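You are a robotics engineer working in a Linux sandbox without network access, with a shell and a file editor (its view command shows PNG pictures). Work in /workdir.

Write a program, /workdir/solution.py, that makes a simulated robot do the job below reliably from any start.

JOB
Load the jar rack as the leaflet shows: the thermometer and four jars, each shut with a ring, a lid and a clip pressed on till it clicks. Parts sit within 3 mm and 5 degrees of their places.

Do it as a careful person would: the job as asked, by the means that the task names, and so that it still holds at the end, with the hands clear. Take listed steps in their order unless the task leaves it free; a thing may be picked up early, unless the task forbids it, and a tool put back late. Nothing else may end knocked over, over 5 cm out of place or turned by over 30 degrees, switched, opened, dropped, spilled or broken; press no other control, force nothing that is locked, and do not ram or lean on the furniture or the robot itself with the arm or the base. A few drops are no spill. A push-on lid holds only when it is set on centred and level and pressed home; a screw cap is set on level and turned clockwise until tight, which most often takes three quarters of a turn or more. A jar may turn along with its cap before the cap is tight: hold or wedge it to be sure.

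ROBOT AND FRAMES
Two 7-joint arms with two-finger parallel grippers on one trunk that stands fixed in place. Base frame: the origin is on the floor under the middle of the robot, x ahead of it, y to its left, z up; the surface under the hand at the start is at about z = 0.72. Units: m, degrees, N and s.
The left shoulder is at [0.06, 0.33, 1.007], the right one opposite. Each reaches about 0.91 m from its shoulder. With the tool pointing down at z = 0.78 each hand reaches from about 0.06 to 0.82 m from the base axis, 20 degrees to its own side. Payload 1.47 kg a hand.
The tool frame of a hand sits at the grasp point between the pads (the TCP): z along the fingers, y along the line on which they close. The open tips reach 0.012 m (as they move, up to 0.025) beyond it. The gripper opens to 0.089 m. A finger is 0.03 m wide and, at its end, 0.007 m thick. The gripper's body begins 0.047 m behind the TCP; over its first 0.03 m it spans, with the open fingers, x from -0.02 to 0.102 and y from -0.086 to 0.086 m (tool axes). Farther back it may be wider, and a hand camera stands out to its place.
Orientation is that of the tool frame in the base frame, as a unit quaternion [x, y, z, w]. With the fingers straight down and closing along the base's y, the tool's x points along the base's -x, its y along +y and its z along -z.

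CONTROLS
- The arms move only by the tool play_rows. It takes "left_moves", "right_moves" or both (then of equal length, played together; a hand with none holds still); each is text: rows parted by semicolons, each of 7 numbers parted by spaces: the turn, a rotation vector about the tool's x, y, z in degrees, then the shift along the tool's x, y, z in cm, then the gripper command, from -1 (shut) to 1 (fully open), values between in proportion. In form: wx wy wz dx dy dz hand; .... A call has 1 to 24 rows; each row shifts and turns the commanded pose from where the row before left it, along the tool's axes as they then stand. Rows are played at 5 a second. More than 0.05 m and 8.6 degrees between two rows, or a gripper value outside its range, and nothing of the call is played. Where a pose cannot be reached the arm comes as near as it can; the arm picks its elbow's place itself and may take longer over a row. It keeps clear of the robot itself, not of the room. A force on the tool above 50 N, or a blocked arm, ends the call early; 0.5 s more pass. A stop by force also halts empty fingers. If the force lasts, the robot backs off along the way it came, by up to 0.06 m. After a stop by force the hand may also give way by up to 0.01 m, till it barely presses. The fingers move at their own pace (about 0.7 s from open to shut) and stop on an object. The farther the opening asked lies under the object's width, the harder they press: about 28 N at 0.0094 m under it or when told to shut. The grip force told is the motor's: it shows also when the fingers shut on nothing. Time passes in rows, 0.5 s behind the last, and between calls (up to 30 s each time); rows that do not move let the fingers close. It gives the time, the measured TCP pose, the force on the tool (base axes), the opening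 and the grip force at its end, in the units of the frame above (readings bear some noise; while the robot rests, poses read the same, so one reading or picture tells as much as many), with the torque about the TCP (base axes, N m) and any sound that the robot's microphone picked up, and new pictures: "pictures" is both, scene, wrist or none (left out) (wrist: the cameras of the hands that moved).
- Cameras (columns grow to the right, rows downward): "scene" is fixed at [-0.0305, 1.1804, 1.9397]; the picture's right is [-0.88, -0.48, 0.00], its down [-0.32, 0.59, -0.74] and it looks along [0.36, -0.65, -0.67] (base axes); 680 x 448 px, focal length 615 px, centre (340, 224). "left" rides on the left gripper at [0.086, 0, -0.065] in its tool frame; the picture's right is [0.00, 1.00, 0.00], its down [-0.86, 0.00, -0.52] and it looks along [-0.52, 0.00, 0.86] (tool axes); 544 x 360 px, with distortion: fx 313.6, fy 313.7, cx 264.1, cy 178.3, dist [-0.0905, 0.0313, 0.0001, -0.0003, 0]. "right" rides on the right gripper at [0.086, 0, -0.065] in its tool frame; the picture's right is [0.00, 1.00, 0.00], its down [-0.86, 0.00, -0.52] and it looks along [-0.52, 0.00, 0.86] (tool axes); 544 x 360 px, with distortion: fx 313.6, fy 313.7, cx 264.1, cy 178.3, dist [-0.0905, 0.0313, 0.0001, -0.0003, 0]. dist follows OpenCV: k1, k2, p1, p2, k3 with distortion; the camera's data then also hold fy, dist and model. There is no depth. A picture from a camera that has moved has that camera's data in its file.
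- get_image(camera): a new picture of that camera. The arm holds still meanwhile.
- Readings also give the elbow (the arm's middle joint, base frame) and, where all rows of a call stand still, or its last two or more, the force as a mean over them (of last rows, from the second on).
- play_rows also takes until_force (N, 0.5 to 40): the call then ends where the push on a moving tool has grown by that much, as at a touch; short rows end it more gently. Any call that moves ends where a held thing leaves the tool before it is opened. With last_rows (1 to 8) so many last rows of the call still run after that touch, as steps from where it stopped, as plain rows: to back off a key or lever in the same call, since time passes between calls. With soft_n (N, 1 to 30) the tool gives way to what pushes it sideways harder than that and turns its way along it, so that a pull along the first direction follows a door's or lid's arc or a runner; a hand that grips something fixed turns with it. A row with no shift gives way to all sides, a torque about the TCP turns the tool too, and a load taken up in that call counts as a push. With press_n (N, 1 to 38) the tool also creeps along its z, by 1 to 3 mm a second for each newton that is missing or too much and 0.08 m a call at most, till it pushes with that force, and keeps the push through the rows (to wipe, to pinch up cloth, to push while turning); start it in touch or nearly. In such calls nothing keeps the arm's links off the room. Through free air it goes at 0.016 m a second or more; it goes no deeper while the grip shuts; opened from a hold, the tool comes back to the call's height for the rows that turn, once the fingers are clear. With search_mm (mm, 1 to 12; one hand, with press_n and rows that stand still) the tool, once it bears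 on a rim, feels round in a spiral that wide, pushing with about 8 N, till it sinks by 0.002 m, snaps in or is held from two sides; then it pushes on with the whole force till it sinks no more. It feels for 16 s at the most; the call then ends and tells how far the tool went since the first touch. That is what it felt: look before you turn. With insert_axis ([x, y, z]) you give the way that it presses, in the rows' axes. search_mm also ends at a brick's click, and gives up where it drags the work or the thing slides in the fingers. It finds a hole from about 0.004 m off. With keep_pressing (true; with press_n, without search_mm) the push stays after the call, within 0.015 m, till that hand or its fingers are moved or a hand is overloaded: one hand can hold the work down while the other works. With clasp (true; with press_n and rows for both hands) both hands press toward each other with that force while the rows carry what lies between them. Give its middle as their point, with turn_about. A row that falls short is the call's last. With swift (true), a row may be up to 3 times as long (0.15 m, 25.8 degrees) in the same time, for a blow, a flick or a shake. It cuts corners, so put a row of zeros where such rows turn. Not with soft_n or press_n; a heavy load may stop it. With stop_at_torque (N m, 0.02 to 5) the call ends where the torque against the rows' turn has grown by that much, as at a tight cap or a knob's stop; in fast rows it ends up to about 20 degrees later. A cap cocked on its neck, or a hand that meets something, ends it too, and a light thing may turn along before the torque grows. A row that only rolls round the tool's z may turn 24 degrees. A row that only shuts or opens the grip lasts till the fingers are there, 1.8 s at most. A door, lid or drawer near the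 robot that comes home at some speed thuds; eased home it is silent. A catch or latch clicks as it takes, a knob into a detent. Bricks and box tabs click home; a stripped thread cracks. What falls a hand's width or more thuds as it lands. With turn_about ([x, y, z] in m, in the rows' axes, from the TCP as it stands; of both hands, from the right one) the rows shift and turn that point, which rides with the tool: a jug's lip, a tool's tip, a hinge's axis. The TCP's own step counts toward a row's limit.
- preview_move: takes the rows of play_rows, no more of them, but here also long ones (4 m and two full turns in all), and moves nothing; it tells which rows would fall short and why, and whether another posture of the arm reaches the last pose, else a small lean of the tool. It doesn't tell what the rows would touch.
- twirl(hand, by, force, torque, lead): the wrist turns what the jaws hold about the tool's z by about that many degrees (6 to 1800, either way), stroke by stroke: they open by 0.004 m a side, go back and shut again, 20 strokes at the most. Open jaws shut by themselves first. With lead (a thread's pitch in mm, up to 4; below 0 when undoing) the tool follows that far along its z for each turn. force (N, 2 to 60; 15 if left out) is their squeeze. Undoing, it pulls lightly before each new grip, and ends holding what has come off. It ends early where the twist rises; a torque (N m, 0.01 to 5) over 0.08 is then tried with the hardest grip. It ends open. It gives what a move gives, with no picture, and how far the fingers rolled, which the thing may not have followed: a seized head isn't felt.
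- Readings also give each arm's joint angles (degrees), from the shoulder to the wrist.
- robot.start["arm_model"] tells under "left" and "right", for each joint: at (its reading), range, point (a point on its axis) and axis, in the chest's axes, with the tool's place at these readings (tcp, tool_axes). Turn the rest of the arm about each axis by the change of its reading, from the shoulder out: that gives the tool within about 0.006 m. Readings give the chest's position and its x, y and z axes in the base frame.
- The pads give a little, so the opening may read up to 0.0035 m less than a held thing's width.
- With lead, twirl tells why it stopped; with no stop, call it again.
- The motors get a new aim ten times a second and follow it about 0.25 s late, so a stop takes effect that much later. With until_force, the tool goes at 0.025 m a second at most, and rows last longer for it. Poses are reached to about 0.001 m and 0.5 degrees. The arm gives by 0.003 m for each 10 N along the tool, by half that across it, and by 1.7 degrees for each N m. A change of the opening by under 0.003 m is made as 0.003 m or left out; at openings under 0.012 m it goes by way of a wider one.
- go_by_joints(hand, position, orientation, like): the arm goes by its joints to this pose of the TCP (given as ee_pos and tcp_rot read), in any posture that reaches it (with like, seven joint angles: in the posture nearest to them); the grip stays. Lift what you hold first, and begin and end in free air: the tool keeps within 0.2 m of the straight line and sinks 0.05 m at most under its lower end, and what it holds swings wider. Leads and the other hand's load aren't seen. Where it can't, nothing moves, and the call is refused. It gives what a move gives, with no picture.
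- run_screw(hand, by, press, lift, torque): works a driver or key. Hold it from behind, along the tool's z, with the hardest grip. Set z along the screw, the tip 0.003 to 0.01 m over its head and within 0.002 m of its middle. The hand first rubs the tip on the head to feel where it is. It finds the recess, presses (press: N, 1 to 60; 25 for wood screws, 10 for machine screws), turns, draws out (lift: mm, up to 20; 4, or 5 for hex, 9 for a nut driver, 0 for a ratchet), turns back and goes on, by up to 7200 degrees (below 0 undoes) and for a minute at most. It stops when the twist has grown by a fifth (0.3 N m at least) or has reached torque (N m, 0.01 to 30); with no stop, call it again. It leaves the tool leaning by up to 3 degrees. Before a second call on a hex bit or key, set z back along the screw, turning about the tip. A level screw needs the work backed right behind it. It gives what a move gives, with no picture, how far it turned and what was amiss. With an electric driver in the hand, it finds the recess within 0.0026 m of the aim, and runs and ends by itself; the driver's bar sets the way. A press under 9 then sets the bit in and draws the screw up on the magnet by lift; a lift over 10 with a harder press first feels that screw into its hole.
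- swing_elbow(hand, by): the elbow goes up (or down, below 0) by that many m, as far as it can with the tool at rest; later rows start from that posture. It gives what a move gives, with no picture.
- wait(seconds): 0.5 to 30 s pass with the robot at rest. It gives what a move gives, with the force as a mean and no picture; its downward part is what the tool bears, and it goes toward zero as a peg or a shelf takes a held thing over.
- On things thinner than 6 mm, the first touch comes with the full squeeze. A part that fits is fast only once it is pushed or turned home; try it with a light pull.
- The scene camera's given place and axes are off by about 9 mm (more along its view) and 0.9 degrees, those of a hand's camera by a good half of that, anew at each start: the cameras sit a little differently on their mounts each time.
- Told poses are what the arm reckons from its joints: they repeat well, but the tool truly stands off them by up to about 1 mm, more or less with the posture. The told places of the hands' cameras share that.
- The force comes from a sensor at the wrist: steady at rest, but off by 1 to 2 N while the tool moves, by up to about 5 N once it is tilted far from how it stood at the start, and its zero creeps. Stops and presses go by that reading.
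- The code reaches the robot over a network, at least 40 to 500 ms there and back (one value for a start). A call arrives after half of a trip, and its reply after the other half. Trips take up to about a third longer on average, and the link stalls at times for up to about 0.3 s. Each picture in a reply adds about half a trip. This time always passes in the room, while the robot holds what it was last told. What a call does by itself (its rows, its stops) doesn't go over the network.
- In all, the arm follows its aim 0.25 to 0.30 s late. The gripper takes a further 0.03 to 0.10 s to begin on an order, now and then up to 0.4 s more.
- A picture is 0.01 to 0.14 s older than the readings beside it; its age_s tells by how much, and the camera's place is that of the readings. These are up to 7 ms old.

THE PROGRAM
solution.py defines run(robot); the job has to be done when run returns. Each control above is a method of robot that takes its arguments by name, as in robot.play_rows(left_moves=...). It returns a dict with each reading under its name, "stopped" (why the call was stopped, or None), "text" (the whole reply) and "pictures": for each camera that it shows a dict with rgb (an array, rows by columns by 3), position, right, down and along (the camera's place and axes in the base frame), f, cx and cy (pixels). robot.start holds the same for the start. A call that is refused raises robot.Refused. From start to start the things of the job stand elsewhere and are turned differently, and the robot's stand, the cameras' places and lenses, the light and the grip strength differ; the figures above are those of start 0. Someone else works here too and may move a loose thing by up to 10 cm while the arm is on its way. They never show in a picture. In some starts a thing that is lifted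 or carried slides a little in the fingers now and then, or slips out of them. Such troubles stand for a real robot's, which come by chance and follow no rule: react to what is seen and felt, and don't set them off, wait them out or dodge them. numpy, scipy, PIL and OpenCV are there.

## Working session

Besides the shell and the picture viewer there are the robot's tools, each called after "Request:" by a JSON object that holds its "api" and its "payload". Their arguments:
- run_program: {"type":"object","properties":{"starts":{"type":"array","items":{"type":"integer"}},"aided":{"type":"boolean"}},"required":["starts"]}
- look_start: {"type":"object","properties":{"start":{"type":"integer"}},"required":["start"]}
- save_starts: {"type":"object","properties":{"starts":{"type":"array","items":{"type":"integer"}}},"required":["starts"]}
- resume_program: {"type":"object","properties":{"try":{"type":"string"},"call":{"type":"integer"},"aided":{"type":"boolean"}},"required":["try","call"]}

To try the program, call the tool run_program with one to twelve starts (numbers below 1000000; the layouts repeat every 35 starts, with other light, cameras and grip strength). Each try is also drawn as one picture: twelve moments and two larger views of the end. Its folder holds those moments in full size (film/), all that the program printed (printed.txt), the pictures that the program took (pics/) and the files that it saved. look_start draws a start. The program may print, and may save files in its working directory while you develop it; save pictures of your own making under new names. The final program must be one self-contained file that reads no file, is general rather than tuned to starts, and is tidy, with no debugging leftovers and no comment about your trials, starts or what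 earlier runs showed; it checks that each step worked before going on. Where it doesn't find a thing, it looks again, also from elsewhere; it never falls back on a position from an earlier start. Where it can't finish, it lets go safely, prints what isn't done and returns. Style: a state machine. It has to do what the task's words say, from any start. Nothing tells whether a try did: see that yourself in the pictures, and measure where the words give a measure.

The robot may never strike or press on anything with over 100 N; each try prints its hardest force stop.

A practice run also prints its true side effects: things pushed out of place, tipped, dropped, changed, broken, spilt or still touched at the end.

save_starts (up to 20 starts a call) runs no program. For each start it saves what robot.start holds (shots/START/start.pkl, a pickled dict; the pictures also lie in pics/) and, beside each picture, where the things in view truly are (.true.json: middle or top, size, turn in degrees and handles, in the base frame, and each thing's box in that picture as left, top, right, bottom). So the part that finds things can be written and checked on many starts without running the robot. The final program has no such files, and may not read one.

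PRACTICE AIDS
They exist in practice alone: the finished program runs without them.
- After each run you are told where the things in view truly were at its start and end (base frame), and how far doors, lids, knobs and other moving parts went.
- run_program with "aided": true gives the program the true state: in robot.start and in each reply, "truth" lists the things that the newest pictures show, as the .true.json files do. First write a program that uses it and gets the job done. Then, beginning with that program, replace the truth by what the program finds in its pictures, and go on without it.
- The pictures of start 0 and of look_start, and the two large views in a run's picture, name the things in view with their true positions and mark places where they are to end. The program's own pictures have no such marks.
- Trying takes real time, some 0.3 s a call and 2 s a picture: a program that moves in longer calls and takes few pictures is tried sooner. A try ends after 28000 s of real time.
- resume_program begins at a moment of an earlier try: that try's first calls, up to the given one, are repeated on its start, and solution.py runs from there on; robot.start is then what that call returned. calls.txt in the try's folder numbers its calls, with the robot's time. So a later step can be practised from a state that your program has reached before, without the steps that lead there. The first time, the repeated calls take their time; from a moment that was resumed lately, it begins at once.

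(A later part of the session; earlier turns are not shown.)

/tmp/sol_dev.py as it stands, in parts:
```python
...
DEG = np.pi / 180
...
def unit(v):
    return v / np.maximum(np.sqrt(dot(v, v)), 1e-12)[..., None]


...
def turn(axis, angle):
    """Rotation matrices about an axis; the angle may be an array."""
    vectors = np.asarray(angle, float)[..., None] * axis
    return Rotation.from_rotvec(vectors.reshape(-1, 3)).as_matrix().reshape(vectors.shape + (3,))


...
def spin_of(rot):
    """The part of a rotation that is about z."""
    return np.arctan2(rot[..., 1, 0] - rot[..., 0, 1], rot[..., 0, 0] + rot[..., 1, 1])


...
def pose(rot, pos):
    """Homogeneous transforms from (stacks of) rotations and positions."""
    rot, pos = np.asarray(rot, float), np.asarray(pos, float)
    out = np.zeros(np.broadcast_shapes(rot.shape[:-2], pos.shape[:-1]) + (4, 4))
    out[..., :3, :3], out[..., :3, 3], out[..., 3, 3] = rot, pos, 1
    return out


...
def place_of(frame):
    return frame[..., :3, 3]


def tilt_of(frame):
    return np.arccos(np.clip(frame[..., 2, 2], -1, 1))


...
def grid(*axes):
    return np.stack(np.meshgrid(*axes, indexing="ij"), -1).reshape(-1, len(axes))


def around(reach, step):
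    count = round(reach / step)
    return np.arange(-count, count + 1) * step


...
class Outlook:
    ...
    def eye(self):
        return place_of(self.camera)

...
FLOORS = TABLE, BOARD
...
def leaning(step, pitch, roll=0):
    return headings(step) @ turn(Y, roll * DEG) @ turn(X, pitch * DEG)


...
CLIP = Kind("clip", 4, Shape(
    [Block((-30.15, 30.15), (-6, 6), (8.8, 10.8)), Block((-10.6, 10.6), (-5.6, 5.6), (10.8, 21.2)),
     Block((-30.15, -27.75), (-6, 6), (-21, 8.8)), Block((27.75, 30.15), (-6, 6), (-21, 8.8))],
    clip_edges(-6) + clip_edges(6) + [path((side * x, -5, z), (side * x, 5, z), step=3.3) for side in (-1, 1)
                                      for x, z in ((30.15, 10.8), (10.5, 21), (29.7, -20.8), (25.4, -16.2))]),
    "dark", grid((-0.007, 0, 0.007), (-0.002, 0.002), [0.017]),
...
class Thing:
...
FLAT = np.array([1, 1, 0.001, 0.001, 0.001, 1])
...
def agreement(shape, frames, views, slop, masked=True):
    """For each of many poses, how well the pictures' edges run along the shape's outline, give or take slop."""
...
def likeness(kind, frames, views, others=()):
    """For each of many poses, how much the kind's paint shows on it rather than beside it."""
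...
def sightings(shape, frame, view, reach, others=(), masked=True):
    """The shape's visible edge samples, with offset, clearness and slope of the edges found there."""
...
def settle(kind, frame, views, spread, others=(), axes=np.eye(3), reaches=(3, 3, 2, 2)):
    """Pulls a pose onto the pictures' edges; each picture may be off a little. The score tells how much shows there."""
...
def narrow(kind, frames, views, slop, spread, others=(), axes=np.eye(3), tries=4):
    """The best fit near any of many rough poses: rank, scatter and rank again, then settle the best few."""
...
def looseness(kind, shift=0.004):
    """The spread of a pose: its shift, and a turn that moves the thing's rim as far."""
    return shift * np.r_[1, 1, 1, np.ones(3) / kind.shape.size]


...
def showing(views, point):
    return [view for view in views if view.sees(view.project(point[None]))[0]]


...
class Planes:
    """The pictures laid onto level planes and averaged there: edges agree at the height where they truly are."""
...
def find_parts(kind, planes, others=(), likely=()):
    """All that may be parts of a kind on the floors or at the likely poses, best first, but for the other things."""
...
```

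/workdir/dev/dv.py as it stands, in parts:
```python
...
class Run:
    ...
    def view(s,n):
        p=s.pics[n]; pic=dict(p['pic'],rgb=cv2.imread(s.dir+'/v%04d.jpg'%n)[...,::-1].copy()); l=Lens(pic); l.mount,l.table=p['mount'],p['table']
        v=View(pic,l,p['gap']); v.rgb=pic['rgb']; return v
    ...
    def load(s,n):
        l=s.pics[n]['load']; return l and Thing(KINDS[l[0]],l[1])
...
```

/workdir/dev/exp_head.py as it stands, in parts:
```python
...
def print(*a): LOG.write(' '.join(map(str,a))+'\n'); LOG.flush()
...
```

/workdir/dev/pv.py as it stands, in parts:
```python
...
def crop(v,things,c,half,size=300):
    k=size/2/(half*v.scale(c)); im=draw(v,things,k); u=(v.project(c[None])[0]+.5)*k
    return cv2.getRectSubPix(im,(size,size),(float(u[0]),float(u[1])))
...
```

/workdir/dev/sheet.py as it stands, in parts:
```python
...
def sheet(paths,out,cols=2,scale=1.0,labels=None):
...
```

```bash
cd /workdir; dev/lg 031_start69 330 700 'look' | grep -v "^ #.*gap [0-9.]*/[0-9.]* [0-9.]*N$" | cut -c1-160 | head -190
```

```text
 #330 [570.1 108.6 848.5] F [-3.5 -4.2 23.8] gap 11.9/2.50 26.00N heard: snap
VERIFY #334
 clip 0.57 (569.4 112.8 811.0) t0.0 y-78.1 ERR [0.4 0.8 1.] t0 y102.0
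 clip 0.56 (569.5 112.8 810.4) t1.0 y-78.0 ERR [0.5 0.8 0.4] t0 y102.0
 MOVE clip 0.73 (502.5 -119.8 735.0) t90.0 y-48.0 ERR [0.5 -0.8 -0.] t90 y-48.0 left hold 1 50>-40 seat 3 [552.4 195.4 811.] t0 held [-5.9 -0. 24.5]
GRASP #336
 clip 0.59 (502.3 -119.2 735.0) t90.0 y131.4 ERR [0.3 -0.2 -0.] t90 y-48.0
 left -4.3
CARRY #346
 clip 0.64 (550.7 195.7 880.1) t0.7 y101.7 ERR [-0.3 -0.3 -1.9] t1 y-78.0
 clip 0.66 (550.6 195.7 880.0) t1.5 y101.6 ERR [-0.4 -0.3 -2.] t1 y-78.0
 load [-5.8 -0.2 24.8] change [0.1 -0.2 0.3] [0.3 0.4 -0.2]
 rack 0.19 (600.8 162.1 720.0) t0.0 y102.0 ERR [-0.2 -0.9 -31.] t0 y12.0
 lid 0.43 (552.2 194.6 809.7) t0.0 ERR [0.2 -0.4 -0.3] t0 y-30.0
PUT #348
 #350 [571.9 198.3 826.4] F [-2.2 0.5 0.9] gap 60.1/50.80 23.50N !touch
 left -1.0 touch
 #353 [571.7 198.8 824.3] F [-6.9 2.5 20.7] gap 60.1/50.80 24.00N heard: snap
VERIFY #357
 clip 0.47 (554.0 195.2 811.0) t0.0 y100.7 ERR [3. 0.2 1.] t0 y-78.0
 clip 0.65 (550.3 194.2 808.9) t0.8 y101.4 ERR [-0.7 -0.8 -1.1] t0 y-78.0
COMB #359
INSPECT #359
 find_parts clip 0.55 (660.2 -255.7 733.2) t88.3 y127.8
 find_parts clip 0.30 (752.0 -194.0 748.6) t2.7 y75.6
 find_parts clip 0.25 (740.9 -200.4 732.1) t80.7 y87.8
INSPECT #364
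 find_parts clip 0.66 (660.6 -254.9 733.0) t83.0 y128.0
 refit clip 0.66 (660.6 -254.9 733.0) t83.1 y128.0
INSPECT #368
 find_parts clip 0.32 (744.3 -217.7 735.4) t103.6 y87.9
 find_parts clip 0.27 (743.1 -164.3 730.1) t103.3 y93.7
 find_parts clip 0.27 (766.6 -165.4 752.0) t3.5 y69.7
 refit clip 0.39 (744.6 -217.8 736.5) t103.7 y87.8
 MOVE clip 0.66 (660.6 -254.9 733.0) t83.1 y128.0 right hold 2 -11>0 seat None [554. -43.5 735.] t90 held [-8. 15. 22.9]
GRASP #372
 clip 0.63 (661.1 -254.7 733.0) t83.1 y128.3
 left -0.3
CARRY #379
 clip 0.67 (555.3 -43.8 802.8) t91.0 y-149.1
 clip 0.67 (555.3 -43.8 802.8) t90.8 y-149.0
 load [-8.1 15.3 22.8] change [-0.1 0.3 -0.1] [0.3 -0.1 -0.2]
PUT #381
 #383 [552.3 -26.6 758.4] F [-0.4 0. 0.2] gap 13.2/2.90 25.80N !the force on the tool change
 left -0.1 touch
VERIFY #386
 clip 0.66 (554.0 -43.3 735.0) t90.0 y-149.2
 clip 0.69 (553.7 -43.5 734.4) t91.4 y-149.1
 MOVE clip 0.66 (554.0 -43.3 735.0) t90.0 y-149.2 right hold 1 60>-30 seat 0 [653.6 131.4 811.] t0 held [-13.5 0. 16.2]
GRASP #388
 clip 0.55 (553.9 -43.4 735.0) t90.0 y-149.3
 left 0.1
CARRY #395
 clip 0.60 (653.2 130.2 880.9) t1.4 y102.0
 clip 0.67 (654.6 130.7 879.8) t5.4 y101.7
 load [-13. -0. 15.7] change [0.5 -0. -0.4] [0.3 -0.5 -0.3]
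 rack 0.22 (601.8 163.5 720.0) t0.0 y102.1 ERR [0.8 0.5 -31.] t0 y12.0
 lid 0.48 (653.1 130.4 809.7) t0.0 ERR [1.1 0.4 -0.3] t0 y-80.0
PUT #399
 #401 [634.3 126.3 819.7] F [-0.3 -0.5 0.8] gap 60.1/50.80 24.20N !the force on the tool change
 left 1.0 touch
VERIFY #411
 clip 0.61 (654.0 131.4 811.0) t0.0 y102.6
 clip 0.64 (654.0 131.4 810.7) t1.8 y101.4
PRESS_HOME #413
 clip 0.47 (653.9 129.4 811.0) t0.0 y102.2
 #420 [653.5 129.9 856.9] F [-0.4 0.1 1.3] gap 0.0/0.00 22.90N !touch
 left -0.6 touch
 #425 [653.5 129.6 855.6] F [-4.9 2.1 25.1] gap 0.0/0.00 22.10N heard: snap
 MOVE clip 0.39 (744.6 -217.8 736.5) t103.7 y87.8 right hold 1 10>20 seat None [554. -43.5 735.] t90 held [-1.2 -0. 21.8]
GRASP #428
 clip 0.21 (746.5 -215.5 736.5) t103.7 y85.9
 left 0.0
 TROUBLE the fingers did not close on the clip
RECOVER #435
INSPECT #438
 find_parts clip 0.27 (777.7 -160.0 746.6) t5.2 y95.7
INSPECT #442
 find_parts clip 0.33 (770.0 -180.9 741.0) t0.0 y84.2
 find_parts clip 0.29 (772.0 -162.1 747.5) t1.0 y83.4
 refit clip 0.35 (770.7 -183.4 742.8) t5.5 y84.9
 MOVE clip 0.35 (770.7 -183.4 742.8) t5.5 y84.9 right hold 1 34>30 seat 2 [635.4 213.7 811.] t0 held [1.5 -0. 18.2]
GRASP #446
 clip 0.23 (774.9 -184.3 742.8) t5.5 y84.4
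 #451 [762.4 -180.5 770.1] F [-0.5 -0.8 -0.4] gap 79.9/80.30 0.00N !touch
 left 13.2 touch
 TROUBLE the fingers met something on their way down to the clip
RECOVER #451
INSPECT #454
 find_parts clip 0.32 (778.3 -160.3 741.0) t0.0 y-96.6
 find_parts clip 0.26 (743.2 -197.0 741.0) t93.7 y91.5
 find_parts clip 0.26 (741.7 -138.7 728.4) t94.0 y90.8
 find_parts clip 0.26 (772.4 -85.9 730.3) t88.3 y-90.4
 find_parts clip 0.26 (772.3 -122.1 726.0) t90.0 y-90.0
 find_parts clip 0.25 (772.0 -30.9 726.0) t90.0 y-89.4
INSPECT #458
 find_parts clip 0.32 (770.8 -164.8 744.5) t5.1 y-108.5
 refit clip 0.36 (769.6 -163.0 741.0) t0.0 y-110.2
 MOVE clip 0.36 (769.6 -163.0 741.0) t0.0 y-110.2 right hold 1 -30>-30 seat 2 [635.4 213.7 811.] t0 held [2.5 0. 18.2]
GRASP #462
 clip 0.13 (771.0 -167.3 741.0) t0.0 y85.6
 TROUBLE the clip is not where it was
RECOVER #465
INSPECT #465
 find_parts clip 0.25 (773.8 -24.3 726.3) t73.0 y-88.0
 find_parts clip 0.25 (647.9 -220.1 739.9) t14.6 y179.7
INSPECT #469
INSPECT #473
SURVEY #477
 rack 0.45 (600.8 161.5 720.0) t0.0 y102.1 ERR [-0.2 -1.5 -31.] t0 y12.0
 jar b 0.55 (626.1 428.8 720.0) t0.0 y0.2
 lid b 0.66 (621.7 -110.8 720.0) t0.0 y0.0
 leafl 0.70 (785.3 191.9 720.0) t0.0 y1.3
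SORT_OUT #492
 find_parts clip 0.26 (808.8 139.9 741.6) t18.7 y-90.1
 find_parts clip 0.25 (689.3 655.8 726.0) t90.0 y80.3
 find_parts therm 0.41 (696.9 339.1 798.0) t0.0 ERR [-0.1 -1.9 -0.] t0 y-90.0
INSPECT #492
 find_parts clip 0.38 (796.5 151.6 727.7) t83.8 y-88.5
 find_parts clip 0.30 (805.7 139.1 741.0) t0.0 y-88.8
 refit clip 0.39 (796.5 147.4 727.0) t83.9 y-88.5
SURVEY #497
 rack 0.51 (601.1 161.9 720.0) t0.0 y102.0 ERR [0.1 -1.1 -31.] t0 y12.0
 jar b 0.61 (626.5 429.2 720.0) t0.0 y0.3
 lid b 0.67 (621.9 -110.8 720.0) t0.0 y-0.0
 leafl 0.71 (785.2 192.0 720.0) t0.0 y1.4
SORT_OUT #510
 find_parts therm 0.44 (697.4 339.6 798.0) t0.0 ERR [0.4 -1.4 -0.] t0 y-90.0
COMB #510
INSPECT #510
 find_parts clip 0.33 (756.2 -155.5 742.3) t10.8 y-89.6
INSPECT #514
 find_parts clip 0.25 (755.7 -158.3 740.0) t14.3 y-89.7
 refit clip 0.25 (755.7 -158.4 740.1) t14.2 y-89.7
INSPECT #518
 find_parts clip 0.28 (772.6 -166.5 753.0) t0.0 y72.5
INSPECT #522
 find_parts clip 0.28 (770.9 -164.3 747.5) t6.6 y72.2
 find_parts clip 0.25 (799.0 -172.1 731.1) t102.8 y-108.1
 find_parts clip 0.24 (746.9 -195.9 736.0) t88.9 y79.6
 refit clip 0.34 (769.4 -161.8 744.2) t5.2 y70.1
 MOVE clip 0.34 (769.4 -161.8 744.2) t5.2 y70.1 right hold 1 27>30 seat 2 [634.7 212.8 811.] t0 held [1.5 -0. 18.2]
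GRASP #526
 clip 0.25 (764.5 -160.9 744.3) t5.2 y70.8
 left -3.8
CARRY #534
 clip 0.18 (628.5 209.4 881.2) t0.3 y101.8
 clip 0.22 (628.7 210.3 878.6) t10.8 y103.5
 load [1.5 -0. 18.2] change [0. 0. 0.] [0. 0. 0.]
 rack 0.41 (601.5 163.5 720.0) t0.0 y102.2 ERR [0.5 0.5 -31.] t0 y12.0
 lid 0.22 (635.1 213.9 809.7) t0.0 ERR [1.1 0.9 -0.3] t0 y-59.0
PUT #536
 #538 [624.7 211.2 856.1] F [-0.3 -0.1 0.6] gap 61.1/50.80 24.60N !touch
 left 29.6 touch
CARRY #546
 clip 0.17 (629.7 213.7 882.4) t1.4 y100.9
 clip 0.23 (629.6 213.2 877.3) t18.1 y103.2
 load [1.5 -0. 18.2] change [0. 0. 0.] [0. 0. 0.]
 rack 0.40 (601.5 163.4 720.0) t0.0 y102.2 ERR [0.5 0.4 -31.] t0 y12.0
 lid 0.20 (635.1 214.5 809.7) t0.0 ERR [1.1 0.5 -0.3] t0 y-59.0
PUT #548
 #550 [624. 212.3 854.9] F [-0.8 -0.3 1.] gap 60.4/50.80 23.50N !touch
 left 28.3 touch
 TROUBLE the clip did not go home
RECOVER #557
 #561 [554.2 -32.8 766.1] F [-0.8 -0.1 0.1] gap 60.4/50.80 23.90N !the force on the tool change
 left 0.4 touch
INSPECT #564
INSPECT #568
 find_parts clip 0.25 (742.3 -201.1 732.5) t93.1 y90.5
INSPECT #572
 find_parts clip 0.34 (743.8 -201.6 733.1) t101.4 y92.8
 refit clip 0.34 (743.8 -201.3 733.1) t101.7 y92.6
 MOVE clip 0.34 (743.8 -201.3 733.1) t101.7 y92.6 right hold 4 22>30 seat None [554. -43.5 735.] t90 held [-3.7 -28.9 27.]
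GRASP #576
 clip 0.38 (744.1 -201.5 733.1) t101.7 y-87.1
 left 0.1
CARRY #583
 clip 0.09 (555.6 -48.5 798.3) t90.1 y30.8
 clip 0.12 (555.1 -49.0 797.3) t92.1 y30.6
 load [-3.7 -28.9 27.] change [0. 0. 0.] [0. 0. 0.]
PUT #585
 #587 [585.6 -39.1 764.] F [0.4 0.1 0.5] gap 0.0/0.00 22.80N !the force on the tool change
 left 3.6 touch
VERIFY #590
 clip 0.05 (547.7 -41.2 735.0) t90.0 y21.5
 clip 0.06 (544.1 -42.1 729.6) t96.9 y23.0
 TROUBLE the clip does not lie as it should
RECOVER #592
INSPECT #592
```

```bash
cd /workdir; dev/lg 031_start69 0 330 'look' | grep -i "clip" | cut -c1-150 | head -30; dev/r <<'E'
r=Run('031_start69')
ns=[n for n in r.pics if n in range(360,373) or n in range(428,447) or n in range(526,537) or n in range(572,586)]; print(ns)
ims=[]
for n in ns:
    v=r.view(n); c=np.array([.755,-.185,.735])
    if n in (536,535,585,584): c=(v.tool@r.load(n).frame)[:3,3]
    if showing([v],c): ims.append(crop(v,[],c,.075,300))
sheet(ims[:18],'out/a.png',6)
E
```

```text
 find_parts clip 0.54 (598.5 -195.3 753.0) t0.0 y-89.6 ERR [0.5 -0.3 0.] t0 y-90.0
 find_parts clip 0.52 (502.7 -118.8 735.0) t90.0 y-47.6 ERR [0.7 0.2 0.] t90 y-48.0
 find_parts clip 0.37 (660.7 -255.5 735.1) t86.8 y128.4
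 find_parts clip 0.56 (598.3 -196.3 751.7) t3.1 y-90.3 ERR [0.3 -1.3 -1.3] t0 y-90.0
 refit clip 0.57 (598.8 -196.2 751.9) t4.4 y-90.8 ERR [0.8 -1.2 -1.1] t0 y-90.0
 find_parts clip 0.70 (502.4 -119.7 735.0) t90.0 y-48.1 ERR [0.4 -0.7 -0.] t90 y-48.0
 refit clip 0.70 (502.4 -119.7 735.0) t90.0 y-48.1 ERR [0.4 -0.7 -0.] t90 y-48.0
 find_parts clip 0.69 (660.6 -254.7 733.0) t81.6 y127.6
 refit clip 0.69 (660.6 -254.7 733.0) t81.6 y127.6
 find_parts clip 0.58 (598.1 -195.5 753.0) t0.0 y-89.8 ERR [0.1 -0.5 0.] t0 y-90.0
 find_parts clip 0.51 (502.7 -119.0 735.0) t90.0 y-47.7 ERR [0.7 -0. 0.] t90 y-48.0
 find_parts clip 0.27 (808.1 140.4 741.8) t14.6 y-87.8
 find_parts clip 0.51 (598.4 -195.7 751.5) t2.1 y-90.5 ERR [0.4 -0.7 -1.5] t0 y-90.0
 refit clip 0.51 (598.0 -196.3 753.0) t0.0 y-90.5 ERR [0. -1.3 -0.] t0 y-90.0
 find_parts clip 0.73 (502.5 -119.8 735.0) t90.0 y-48.0 ERR [0.5 -0.8 -0.] t90 y-48.0
 refit clip 0.73 (502.5 -119.8 735.0) t90.0 y-48.0 ERR [0.5 -0.8 -0.] t90 y-48.0
 find_parts clip 0.31 (805.9 136.3 741.0) t0.0 y-89.0
 refit clip 0.29 (806.0 134.7 741.0) t0.0 y-89.0
 MOVE clip 0.51 (598.0 -196.3 753.0) t0.0 y-90.5 ERR [0. -1.3 -0.] t0 y-90.0 right hold 0 10>10 seat 1 [568.9 111. 811.] t0 held [-2.6 0. 37.7]
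 clip 0.59 (598.6 -195.1 753.0) t0.0 y90.1 ERR [0.6 -0.1 -0.] t0 y-90.0
 clip 0.58 (535.7 110.5 878.8) t0.7 y-78.0 ERR [0.7 0.5 -0.2] t1 y102.0
 clip 0.58 (535.6 110.6 878.9) t0.6 y-78.2 ERR [0.6 0.6 -0.1] t1 y102.0
[362, 364, 366, 368, 370, 372, 431, 440, 442, 444, 446, 526, 528, 536, 572, 574, 576, 578, 585]
```

View /workdir/out/a.png

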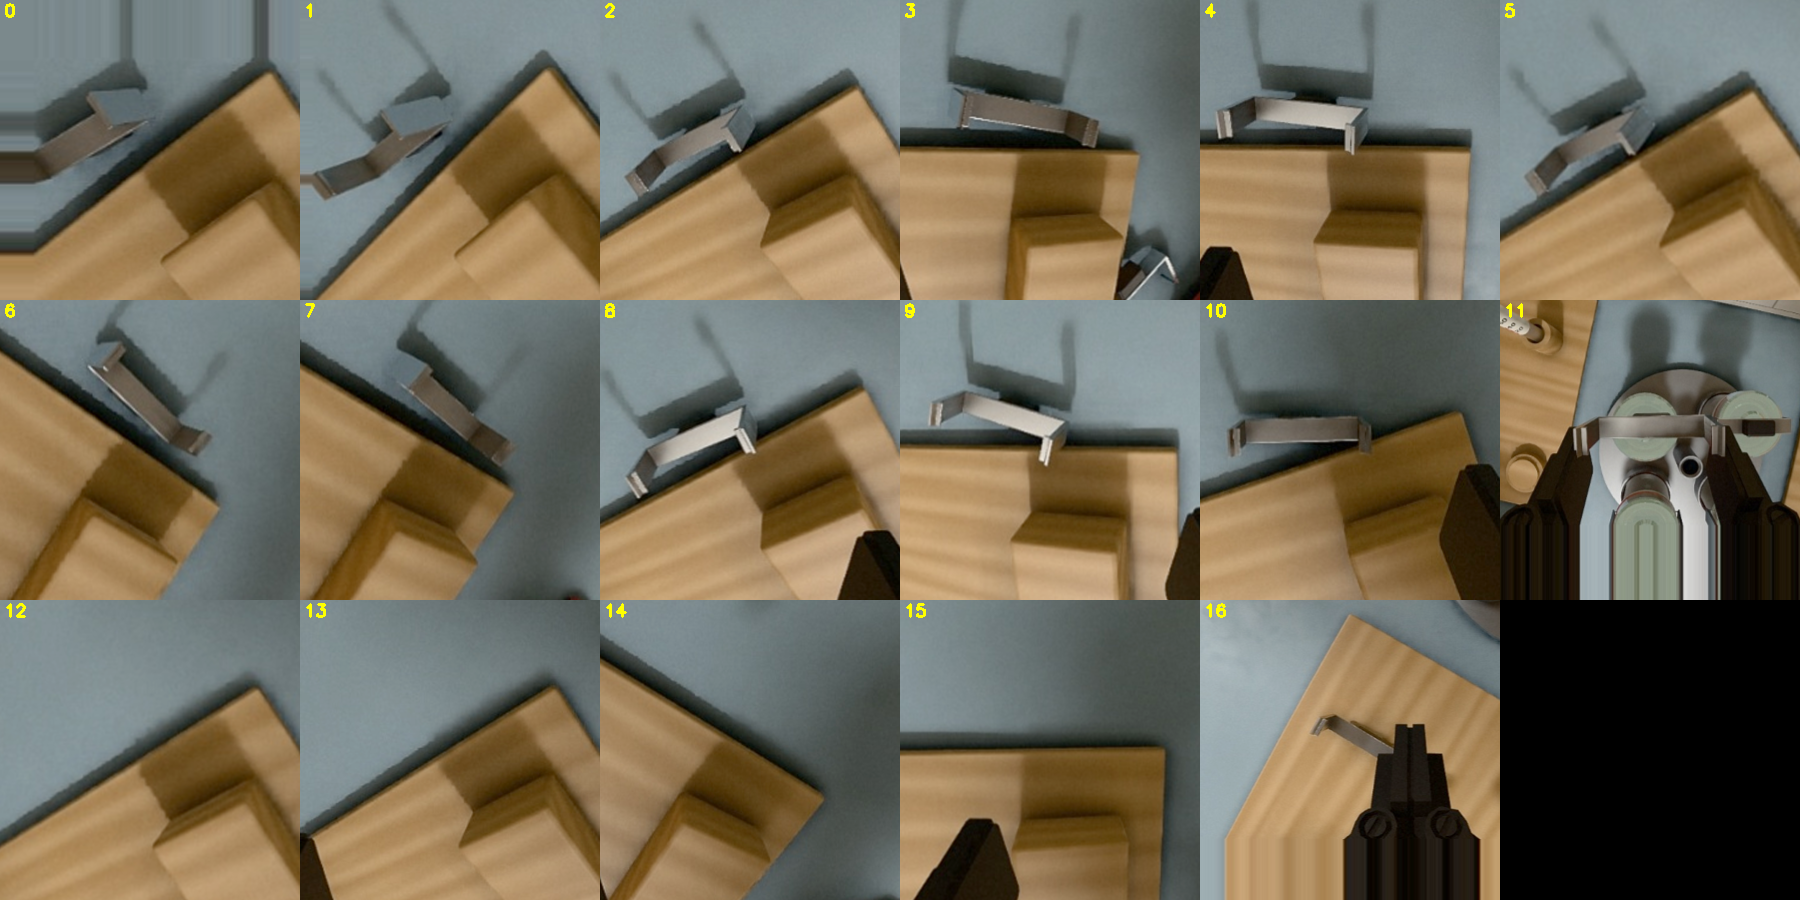

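```bash
cd /workdir; grep -h "refit clip" runs/02[1-9]*/log.txt runs/03*/log.txt | awk '{print $3}' | sort -n | uniq -c | awk '{printf "%s:%s ",$2,$1}'; echo; grep "refit clip 0.[0-4]" runs/02[1-9]*/log.txt runs/03*/log.txt | cut -c6-130; dev/r <<'E'
r=Run('031_start69')
CLIP.rests=CLIP.rests+((180,FLOORS),)
things=[t for t in r.things(366) if t.kind is not CLIP]
ims=[]
for ns in ([362,364],[366,368],[370,372],[440,442],[444,446],[526]):
    V=[r.view(n) for n in ns]
    t0=time.time()
    f=find_parts(CLIP,Planes(V,(.76,-.18),(.03,.03)),things)
    print(ns,[(round(t.score,2),np.round(1000*t.place),round(tilt_of(t.frame)/DEG),round(likeness(CLIP,t.frame[None],V,things)[0],2)) for t in f],round(time.time()-t0,1))
    if f: ims.append(crop(V[0],f[:1],np.array([.765,-.175,.735]),.06,300))
ns=[n for n in r.pics if 477<n<=492]
V=[r.view(n) for n in ns]
f=find_parts(CLIP,Planes(V,(.62,0),(.33,.55)),r.things(494))
print([(round(t.score,2),np.round(1000*t.place),round(tilt_of(t.frame)/DEG)) for t in f])
sheet(ims,'out/a.png',6)
E
```

```text
0.24:1 0.25:1 0.26:1 0.29:1 0.30:2 0.32:1 0.33:1 0.34:2 0.35:3 0.36:2 0.37:2 0.39:3 0.42:2 0.43:2 0.44:1 0.45:1 0.46:1 0.47:2 0.50:3 0.51:4 0.52:1 0.53:2 0.54:3 0.55:1 0.56:2 0.57:5 0.58:7 0.59:2 0.60:6 0.61:5 0.62:5 0.63:9 0.64:7 0.65:7 0.66:4 0.67:6 0.68:1 0.69:5 0.70:12 0.71:3 0.72:5 0.73:2 0.74:2 0.75:4 0.76:2 0.77:2 0.78:1 0.80:3 
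021_start47/log.txt:     refit clip 0.39 (486.0 -319.9 732.8) t109.5 y-94.8 ERR [ 1.  -0.9 -0.2] t110 y-95.0
021_start47/log.txt:     refit clip 0.46 (597.9 -345.6 751.6) t1.4 y-90.5 ERR [-0.1 -0.6 -1.4] t0 y-90.0
021_start59/log.txt:     refit clip 0.43 (766.4 362.9 735.0) t90.0 y-84.2 ERR [1.4 3.9 3. ] t89 y-82.0
025_start36/log.txt:     refit clip 0.45 (488.1 -268.5 731.7) t89.9 y-35.7 ERR [-0.9  1.5 -1.3] t90 y-36.0
025_start43/log.txt:     refit clip 0.43 (480.5 -288.9 730.9) t91.1 y-40.9 ERR [ 0.5  1.1 -0.1] t90 y-41.0
025_start43/log.txt:     refit clip 0.33 (775.1 314.4 732.2) t75.0 y-88.7
025_start43/log.txt:     refit clip 0.26 (496.9 -317.6 736.5) t118.5 y-89.8
025_start43/log.txt:     refit clip 0.37 (395.0 -263.9 726.0) t90.0 y110.5 ERR [-1.   0.1 -0. ] t90 y-69.0
025_start47/log.txt:     refit clip 0.36 (485.8 -319.7 732.9) t109.4 y-94.9 ERR [ 0.8 -0.7 -0.1] t110 y-95.0
031_start65/log.txt:     refit clip 0.47 (769.4 205.8 735.0) t90.0 y57.2 ERR [-1.6  1.8 -0. ] t90 y57.0
031_start69/log.txt:     refit clip 0.29 (806.0 134.7 741.0) t0.0 y-89.0
031_start69/log.txt:     refit clip 0.39 (744.6 -217.8 736.5) t103.7 y87.8
031_start69/log.txt:     refit clip 0.35 (770.7 -183.4 742.8) t5.5 y84.9
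031_start69/log.txt:     refit clip 0.36 (769.6 -163.0 741.0) t0.0 y-110.2
031_start69/log.txt:     refit clip 0.39 (796.5 147.4 727.0) t83.9 y-88.5
031_start69/log.txt:     refit clip 0.25 (755.7 -158.4 740.1) t14.2 y-89.7
031_start69/log.txt:     refit clip 0.34 (769.4 -161.8 744.2) t5.2 y70.1
031_start69/log.txt:     refit clip 0.34 (743.8 -201.3 733.1) t101.7 y92.6
031_start69/log.txt:     refit clip 0.32 (537.7 -51.6 729.7) t12.7 y150.1
031_start69/log.txt:     refit clip 0.37 (796.4 148.1 726.3) t83.8 y-88.8
031_start69/log.txt:     refit clip 0.42 (796.7 145.9 730.0) t84.1 y-88.4
031_start73/log.txt:     refit clip 0.30 (655.8 -411.4 735.0) t90.0 y-10.0
031_start76/log.txt:     refit clip 0.44 (520.5 -350.4 734.0) t108.1 y-0.9
031_start76/log.txt:     refit clip 0.47 (591.7 21.9 808.1) t0.7 y95.5
031_start79/log.txt:     refit clip 0.42 (457.0 -313.7 726.0) t90.0 y118.0 ERR [-0.  -0.7 -0. ] t90 y118.0
031_start79/log.txt:     refit clip 0.30 (634.4 -338.9 752.1) t2.6 y-0.0
031_start79/log.txt:     refit clip 0.24 (756.5 -191.0 728.3) t15.6 y90.4
031_start79/log.txt:     refit clip 0.35 (644.5 -358.5 729.3) t100.3 y14.8
031_start80/log.txt:     refit clip 0.35 (684.2 -313.8 737.0) t121.0 y2.6
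[362, 364] [(np.float64(0.32), array([ 776., -173.,  728.]), 97, np.float64(0.27)), (np.float64(0.28), array([ 751., -192.,  751.]), 165, np.float64(0.24)), (np.float64(0.25), array([ 742., -192.,  728.]), 81, np.float64(0.64)), (np.float64(0.25), array([ 774., -187.,  744.]), 10, np.float64(0.41))] 1.8
[366, 368] [(np.float64(0.52), array([ 771., -152.,  741.]), 0, np.float64(0.44)), (np.float64(0.35), array([ 766., -168.,  753.]), 0, np.float64(0.47)), (np.float64(0.34), array([ 755., -200.,  750.]), 180, np.float64(0.31)), (np.float64(0.28), array([ 741., -200.,  729.]), 76, np.float64(0.52)), (np.float64(0.25), array([ 772., -184.,  734.]), 96, np.float64(0.65))] 1.8
[370, 372] [(np.float64(0.35), array([ 744., -206.,  734.]), 104, np.float64(0.63)), (np.float64(0.32), array([ 787., -170.,  741.]), 180, np.float64(0.3)), (np.float64(0.25), array([ 766., -165.,  753.]), 0, np.float64(0.48))] 2.7
[440, 442] [(np.float64(0.3), array([ 779., -167.,  743.]), 3, np.float64(0.36)), (np.float64(0.25), array([ 744., -200.,  726.]), 90, np.float64(0.66)), (np.float64(0.24), array([ 757., -170.,  749.]), 178, np.float64(0.43))] 2.7
[444, 446] [(np.float64(0.34), array([ 785., -167.,  741.]), 180, np.float64(0.3)), (np.float64(0.26), array([ 771., -184.,  740.]), 8, np.float64(0.53))] 3.2
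[526] [(np.float64(0.39), array([ 747., -198.,  741.]), 109, np.float64(0.72)), (np.float64(0.29), array([ 786., -207.,  734.]), 93, np.float64(0.4)), (np.float64(0.27), array([ 796., -176.,  735.]), 120, np.float64(0.6)), (np.float64(0.25), array([ 745., -215.,  726.]), 90, np.float64(0.68))] 2.0Traceback (most recent call last):
  File "/tmp/scratch_10834.py", line 14, in <module>
    f=find_parts(CLIP,Planes(V,(.62,0),(.33,.55)),r.things(494))
                                                  ~~~~~~~~^^^^^
  File "/workdir/dev/dv.py", line 11, in things
    def things(s,n): return [Thing(KINDS[k],f) for k,f in s.pics[n]['things']]
                                                          ~~~~~~^^^
KeyError: 494
```

View /workdir/out/a.png

```text
The path /workdir/out/a.png does not exist. Please provide a valid path.
```

```bash
cd /workdir; dev/r <<'E'
r=Run('031_start69')
things=[t for t in r.things(366) if t.kind is not CLIP]
ns=[362,364,366,368,370,372]
V=[r.view(n) for n in ns]
rot=np.concatenate([leaning(10,p,ro) for p in (150,165,180,195,210) for ro in (-20,0,20)])
fr=pose(rot[:,None],grid(.772+around(.012,.004),-.172+around(.012,.004),[.736,.741,.746])).reshape(-1,4,4)
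fr=fr[np.abs(fr[:,1,0])>.85]
t=narrow(CLIP,fr,V,0.003,looseness(CLIP),things,tries=6)
print(t.score,np.round(t.frame,3)*1000,tilt_of(t.frame)/DEG,likeness(CLIP,t.frame[None],V,things))
ims=[crop(v,[t],np.array([.772,-.175,.74]),.05,400) for v in V]
for v in V: print(round(settle(CLIP,t.frame,[v],looseness(CLIP),things).score,2),likeness(CLIP,t.frame[None],[v],things))
pickle.dump(t.frame,open('/tmp/updown.pkl','wb'))
sheet(ims,'out/a.png',3)
E
```

```text
0.349207444667981 [[  85. -972. -218.  763.]
 [-924.    5. -382. -176.]
 [ 373.  234. -898.  739.]
 [   0.    0.    0. 1000.]] 153.90383381178097 [0.5]
0.27 [0.5]
0.0 [0.]
0.0 [0.]
0.2 [0.5]
0.35 [0.4]
0.38 [0.2]
```

View /workdir/out/a.png

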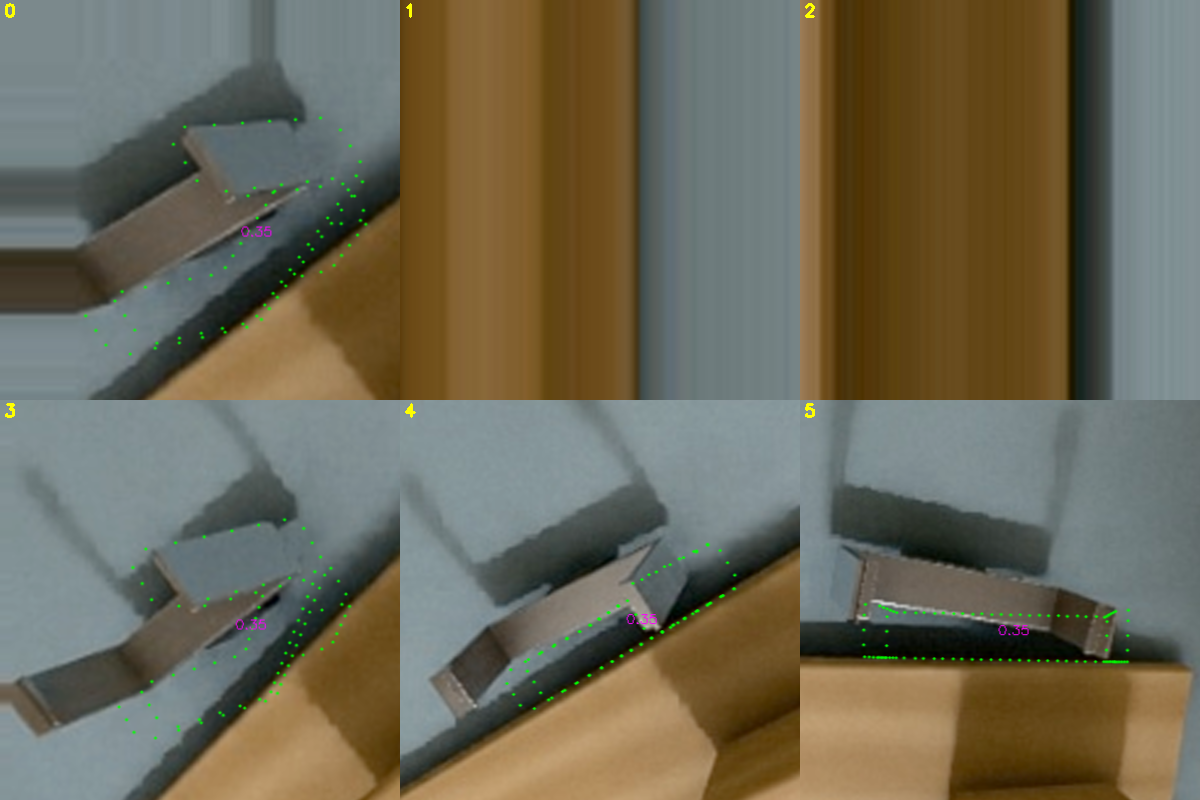

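```bash
cd /workdir; dev/r <<'E'
r=Run('031_start69')
things=[t for t in r.things(366) if t.kind is not CLIP]
ns=[362,368,370,372,431]
V=[r.view(n) for n in ns]
rot=leaning(4,180)[:45]
fr=pose(rot[:,None],grid(.778+around(.014,.002),-.165+around(.02,.002),[.7412])).reshape(-1,4,4)
fr=fr[np.abs(fr[:,1,0])>.85]
m=agreement(CLIP.shape,fr,V,0.0015)
for i in np.argsort(-m)[:3]: print(m[i],np.round(1000*place_of(fr[i])),spin_of(fr[i]@pose(turn(X,np.pi),0*Z))/DEG)
t=settle(CLIP,fr[np.argmax(m)],V,FLAT*looseness(CLIP),things)
print(t.score,np.round(t.frame,3)*1000,tilt_of(t.frame)/DEG,likeness(CLIP,t.frame[None],V,things))
ims=[crop(v,[t],t.place,.05,400) for v in V]
for v in V: print(round(settle(CLIP,t.frame,[v],looseness(CLIP),things).score,2),likeness(CLIP,t.frame[None],[v],things))
pickle.dump(t.frame,open('/tmp/updown.pkl','wb'))
sheet(ims,'out/a.png',3)
E
```

```text
0.37212097544912903 [ 772. -165.  741.] 84.0
0.3406047055383998 [ 772. -167.  741.] 84.0
0.3316393342153178 [ 772. -165.  741.] 80.0
0.4080622135000271 [[  119.   993.    -0.   773.]
 [  993.  -119.     0.  -165.]
 [    0.    -0. -1000.   741.]
 [    0.     0.     0.  1000.]] 179.99989763969637 [0.1]
0.44 [0.1]
0.51 [0.2]
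0.33 [-0.]
0.44 [0.1]
0.22 [-0.2]
```

View /workdir/out/a.png

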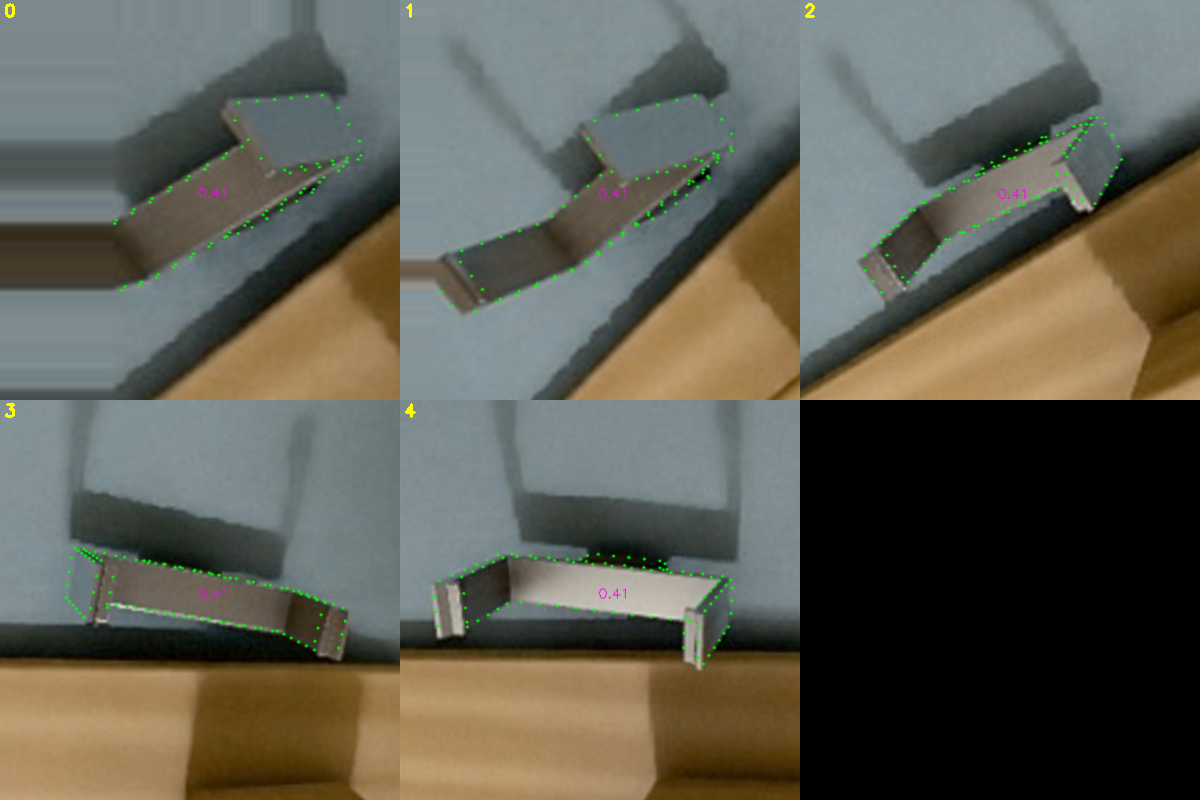

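```bash
cd /workdir; cat > /tmp/bal.py <<'E'
from scipy.linalg import eigh
def parts(t,V,others):
    seen=[sightings(t.kind.shape,t.frame,v,2,others) for v in V]
    t2=settle(t.kind,t.frame,V,FLAT*looseness(t.kind)*.01,others)
    pts,off,clear,slope=map(np.concatenate,zip(*seen))
    if len(pts)<5: return 0,0,0
    w=clear*np.exp(-(off/(0.7+0.0003*np.linalg.norm(slope,axis=1)))**2)
    n=unit(slope); mu=w.mean(); e=0.03*len(w)
    lam=eigh((n.T*w)@n+e*mu*np.eye(3),n.T@n+e*np.eye(3),eigvals_only=True)[0]
    return mu,lam/mu,likeness(t.kind,t.frame[None],V,others)[0]
out=[]
for d in sorted(glob.glob('runs/02[15]_*')+glob.glob('runs/03*')):
    try: r=Run(d[5:])
    except Exception: continue
    ns=sorted(r.pics)
    for m,name,k,f,sc in r.fits:
        if name=='refit' and k=='clip':
            i=ns.index(m); V=showing([r.view(ns[i-1]),r.view(m)],place_of(f))
            if not V: continue
            others=[t for t in r.things(m)]
            mu,b,l=parts(Thing(CLIP,f),V,others)
            out.append((sc,b,mu,l,d[5:],m,np.round(1000*place_of(f)),round(tilt_of(f)/DEG)))
out.sort(key=lambda o:o[0])
for o in out:
    if o[0]<.53 or o[1]<.72: print('%.2f bal %.2f mu %.2f like %.2f'%o[:4],*o[4:])
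print(np.percentile([o[1] for o in out if o[0]>.52],[0,5,25,50,100]).round(2).tolist())
r=Run('031_start69'); things=[t for t in r.things(366) if t.kind is not CLIP]
for ns in ([362,368],[370,372],[431]): print(parts(Thing(CLIP,pickle.load(open('/tmp/updown.pkl','rb'))),[r.view(n) for n in ns],things))
E
dev/r < /tmp/bal.py
```

```text
0.24 bal 0.20 mu 0.42 like 0.33 031_start79 441 [ 757. -191.  728.] 16
0.25 bal 0.36 mu 0.39 like 0.14 031_start69 518 [ 756. -158.  740.] 14
0.26 bal 0.55 mu 0.28 like 0.48 025_start43 335 [ 497. -318.  736.] 119
0.29 bal 0.26 mu 0.50 like 0.32 031_start69 312 [806. 135. 741.] 0
0.30 bal 0.80 mu 0.29 like 0.49 031_start73 266 [ 656. -411.  735.] 90
0.30 bal 0.43 mu 0.34 like 0.36 031_start79 431 [ 634. -339.  752.] 3
0.32 bal 0.41 mu 0.62 like 0.18 031_start69 604 [538. -52. 730.] 13
0.33 bal 0.15 mu 0.30 like 0.39 025_start43 324 [775. 314. 732.] 75
0.34 bal 0.29 mu 0.47 like 0.76 031_start69 576 [ 744. -201.  733.] 102
0.34 bal 0.68 mu 0.38 like 0.44 031_start69 526 [ 769. -162.  744.] 5
0.35 bal 0.88 mu 0.41 like 0.49 031_start80 200 [ 684. -314.  737.] 121
0.35 bal 0.49 mu 0.38 like 0.47 031_start69 446 [ 771. -183.  743.] 6
0.35 bal 0.95 mu 0.76 like 0.03 031_start79 463 [ 644. -358.  729.] 100
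0.36 bal 0.72 mu 0.38 like 0.36 031_start69 462 [ 770. -163.  741.] 0
0.36 bal 0.92 mu 0.64 like -0.01 025_start47 323 [ 486. -320.  733.] 109
0.37 bal 0.93 mu 0.70 like -0.11 025_start43 430 [ 395. -264.  726.] 90
0.37 bal 0.24 mu 0.54 like 0.37 031_start69 629 [796. 148. 726.] 84
0.39 bal 0.24 mu 0.56 like 0.36 031_start69 497 [797. 147. 727.] 84
0.39 bal 0.93 mu 0.69 like 0.01 021_start47 136 [ 486. -320.  733.] 109
0.39 bal 0.49 mu 0.46 like 0.70 031_start69 372 [ 745. -218.  737.] 104
0.42 bal 0.21 mu 0.52 like 0.37 031_start69 647 [797. 146. 730.] 84
0.42 bal 0.85 mu 0.59 like -0.08 031_start79 258 [ 457. -314.  726.] 90
0.43 bal 0.80 mu 0.42 like 0.47 021_start59 273 [766. 363. 735.] 90
0.43 bal 0.96 mu 0.77 like -0.03 025_start43 315 [ 481. -289.  731.] 91
0.44 bal 0.84 mu 0.54 like 0.31 031_start76 294 [ 521. -350.  734.] 108
0.45 bal 0.91 mu 0.70 like 0.13 025_start36 291 [ 488. -269.  732.] 90
0.46 bal 0.90 mu 0.52 like 0.66 021_start47 140 [ 598. -346.  752.] 1
0.47 bal 0.95 mu 0.71 like 0.57 031_start76 481 [592.  22. 808.] 1
0.47 bal 0.91 mu 0.43 like 0.86 031_start65 521 [769. 206. 735.] 90
0.50 bal 0.89 mu 0.68 like 0.21 025_start47 430 [ 486. -320.  733.] 108
0.50 bal 0.81 mu 0.61 like 0.25 031_start46 384 [ 772. -294.  737.] 124
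0.50 bal 0.93 mu 0.44 like 0.86 031_start65 482 [770. 206. 735.] 90
0.51 bal 0.79 mu 0.51 like 0.55 025_start47 319 [ 598. -346.  753.] 0
0.51 bal 0.72 mu 0.53 like 0.65 031_start52 335 [ 697. -245.  753.] 0
0.51 bal 0.95 mu 0.57 like 0.47 031_start73 258 [ 743. -344.  751.] 2
0.51 bal 0.81 mu 0.51 like 0.49 031_start69 304 [ 598. -196.  753.] 0
0.52 bal 0.91 mu 0.75 like 0.08 025_start43 391 [ 481. -289.  731.] 90
0.53 bal 0.83 mu 0.51 like 0.66 031_start72 348 [470.  -2. 741.] 0
0.53 bal 0.80 mu 0.47 like 0.74 031_start52 400 [724. -84. 735.] 90
0.62 bal 0.69 mu 0.61 like 0.76 031_start52 323 [ 601. -246.  753.] 0
0.65 bal 0.66 mu 0.52 like 0.65 031_start80 188 [ 546. -232.  735.] 90
[0.66, 0.81, 0.86, 0.9, 0.98]
(np.float64(0.6275041981618827), np.float64(0.6843912843745634), np.float64(0.20481647623077998))
(np.float64(0.6319873185721911), np.float64(0.6900466655905735), np.float64(0.0405233460290591))
(np.float64(0.6161478298299324), np.float64(0.8678850860961642), np.float64(-0.21150980392156862))
```

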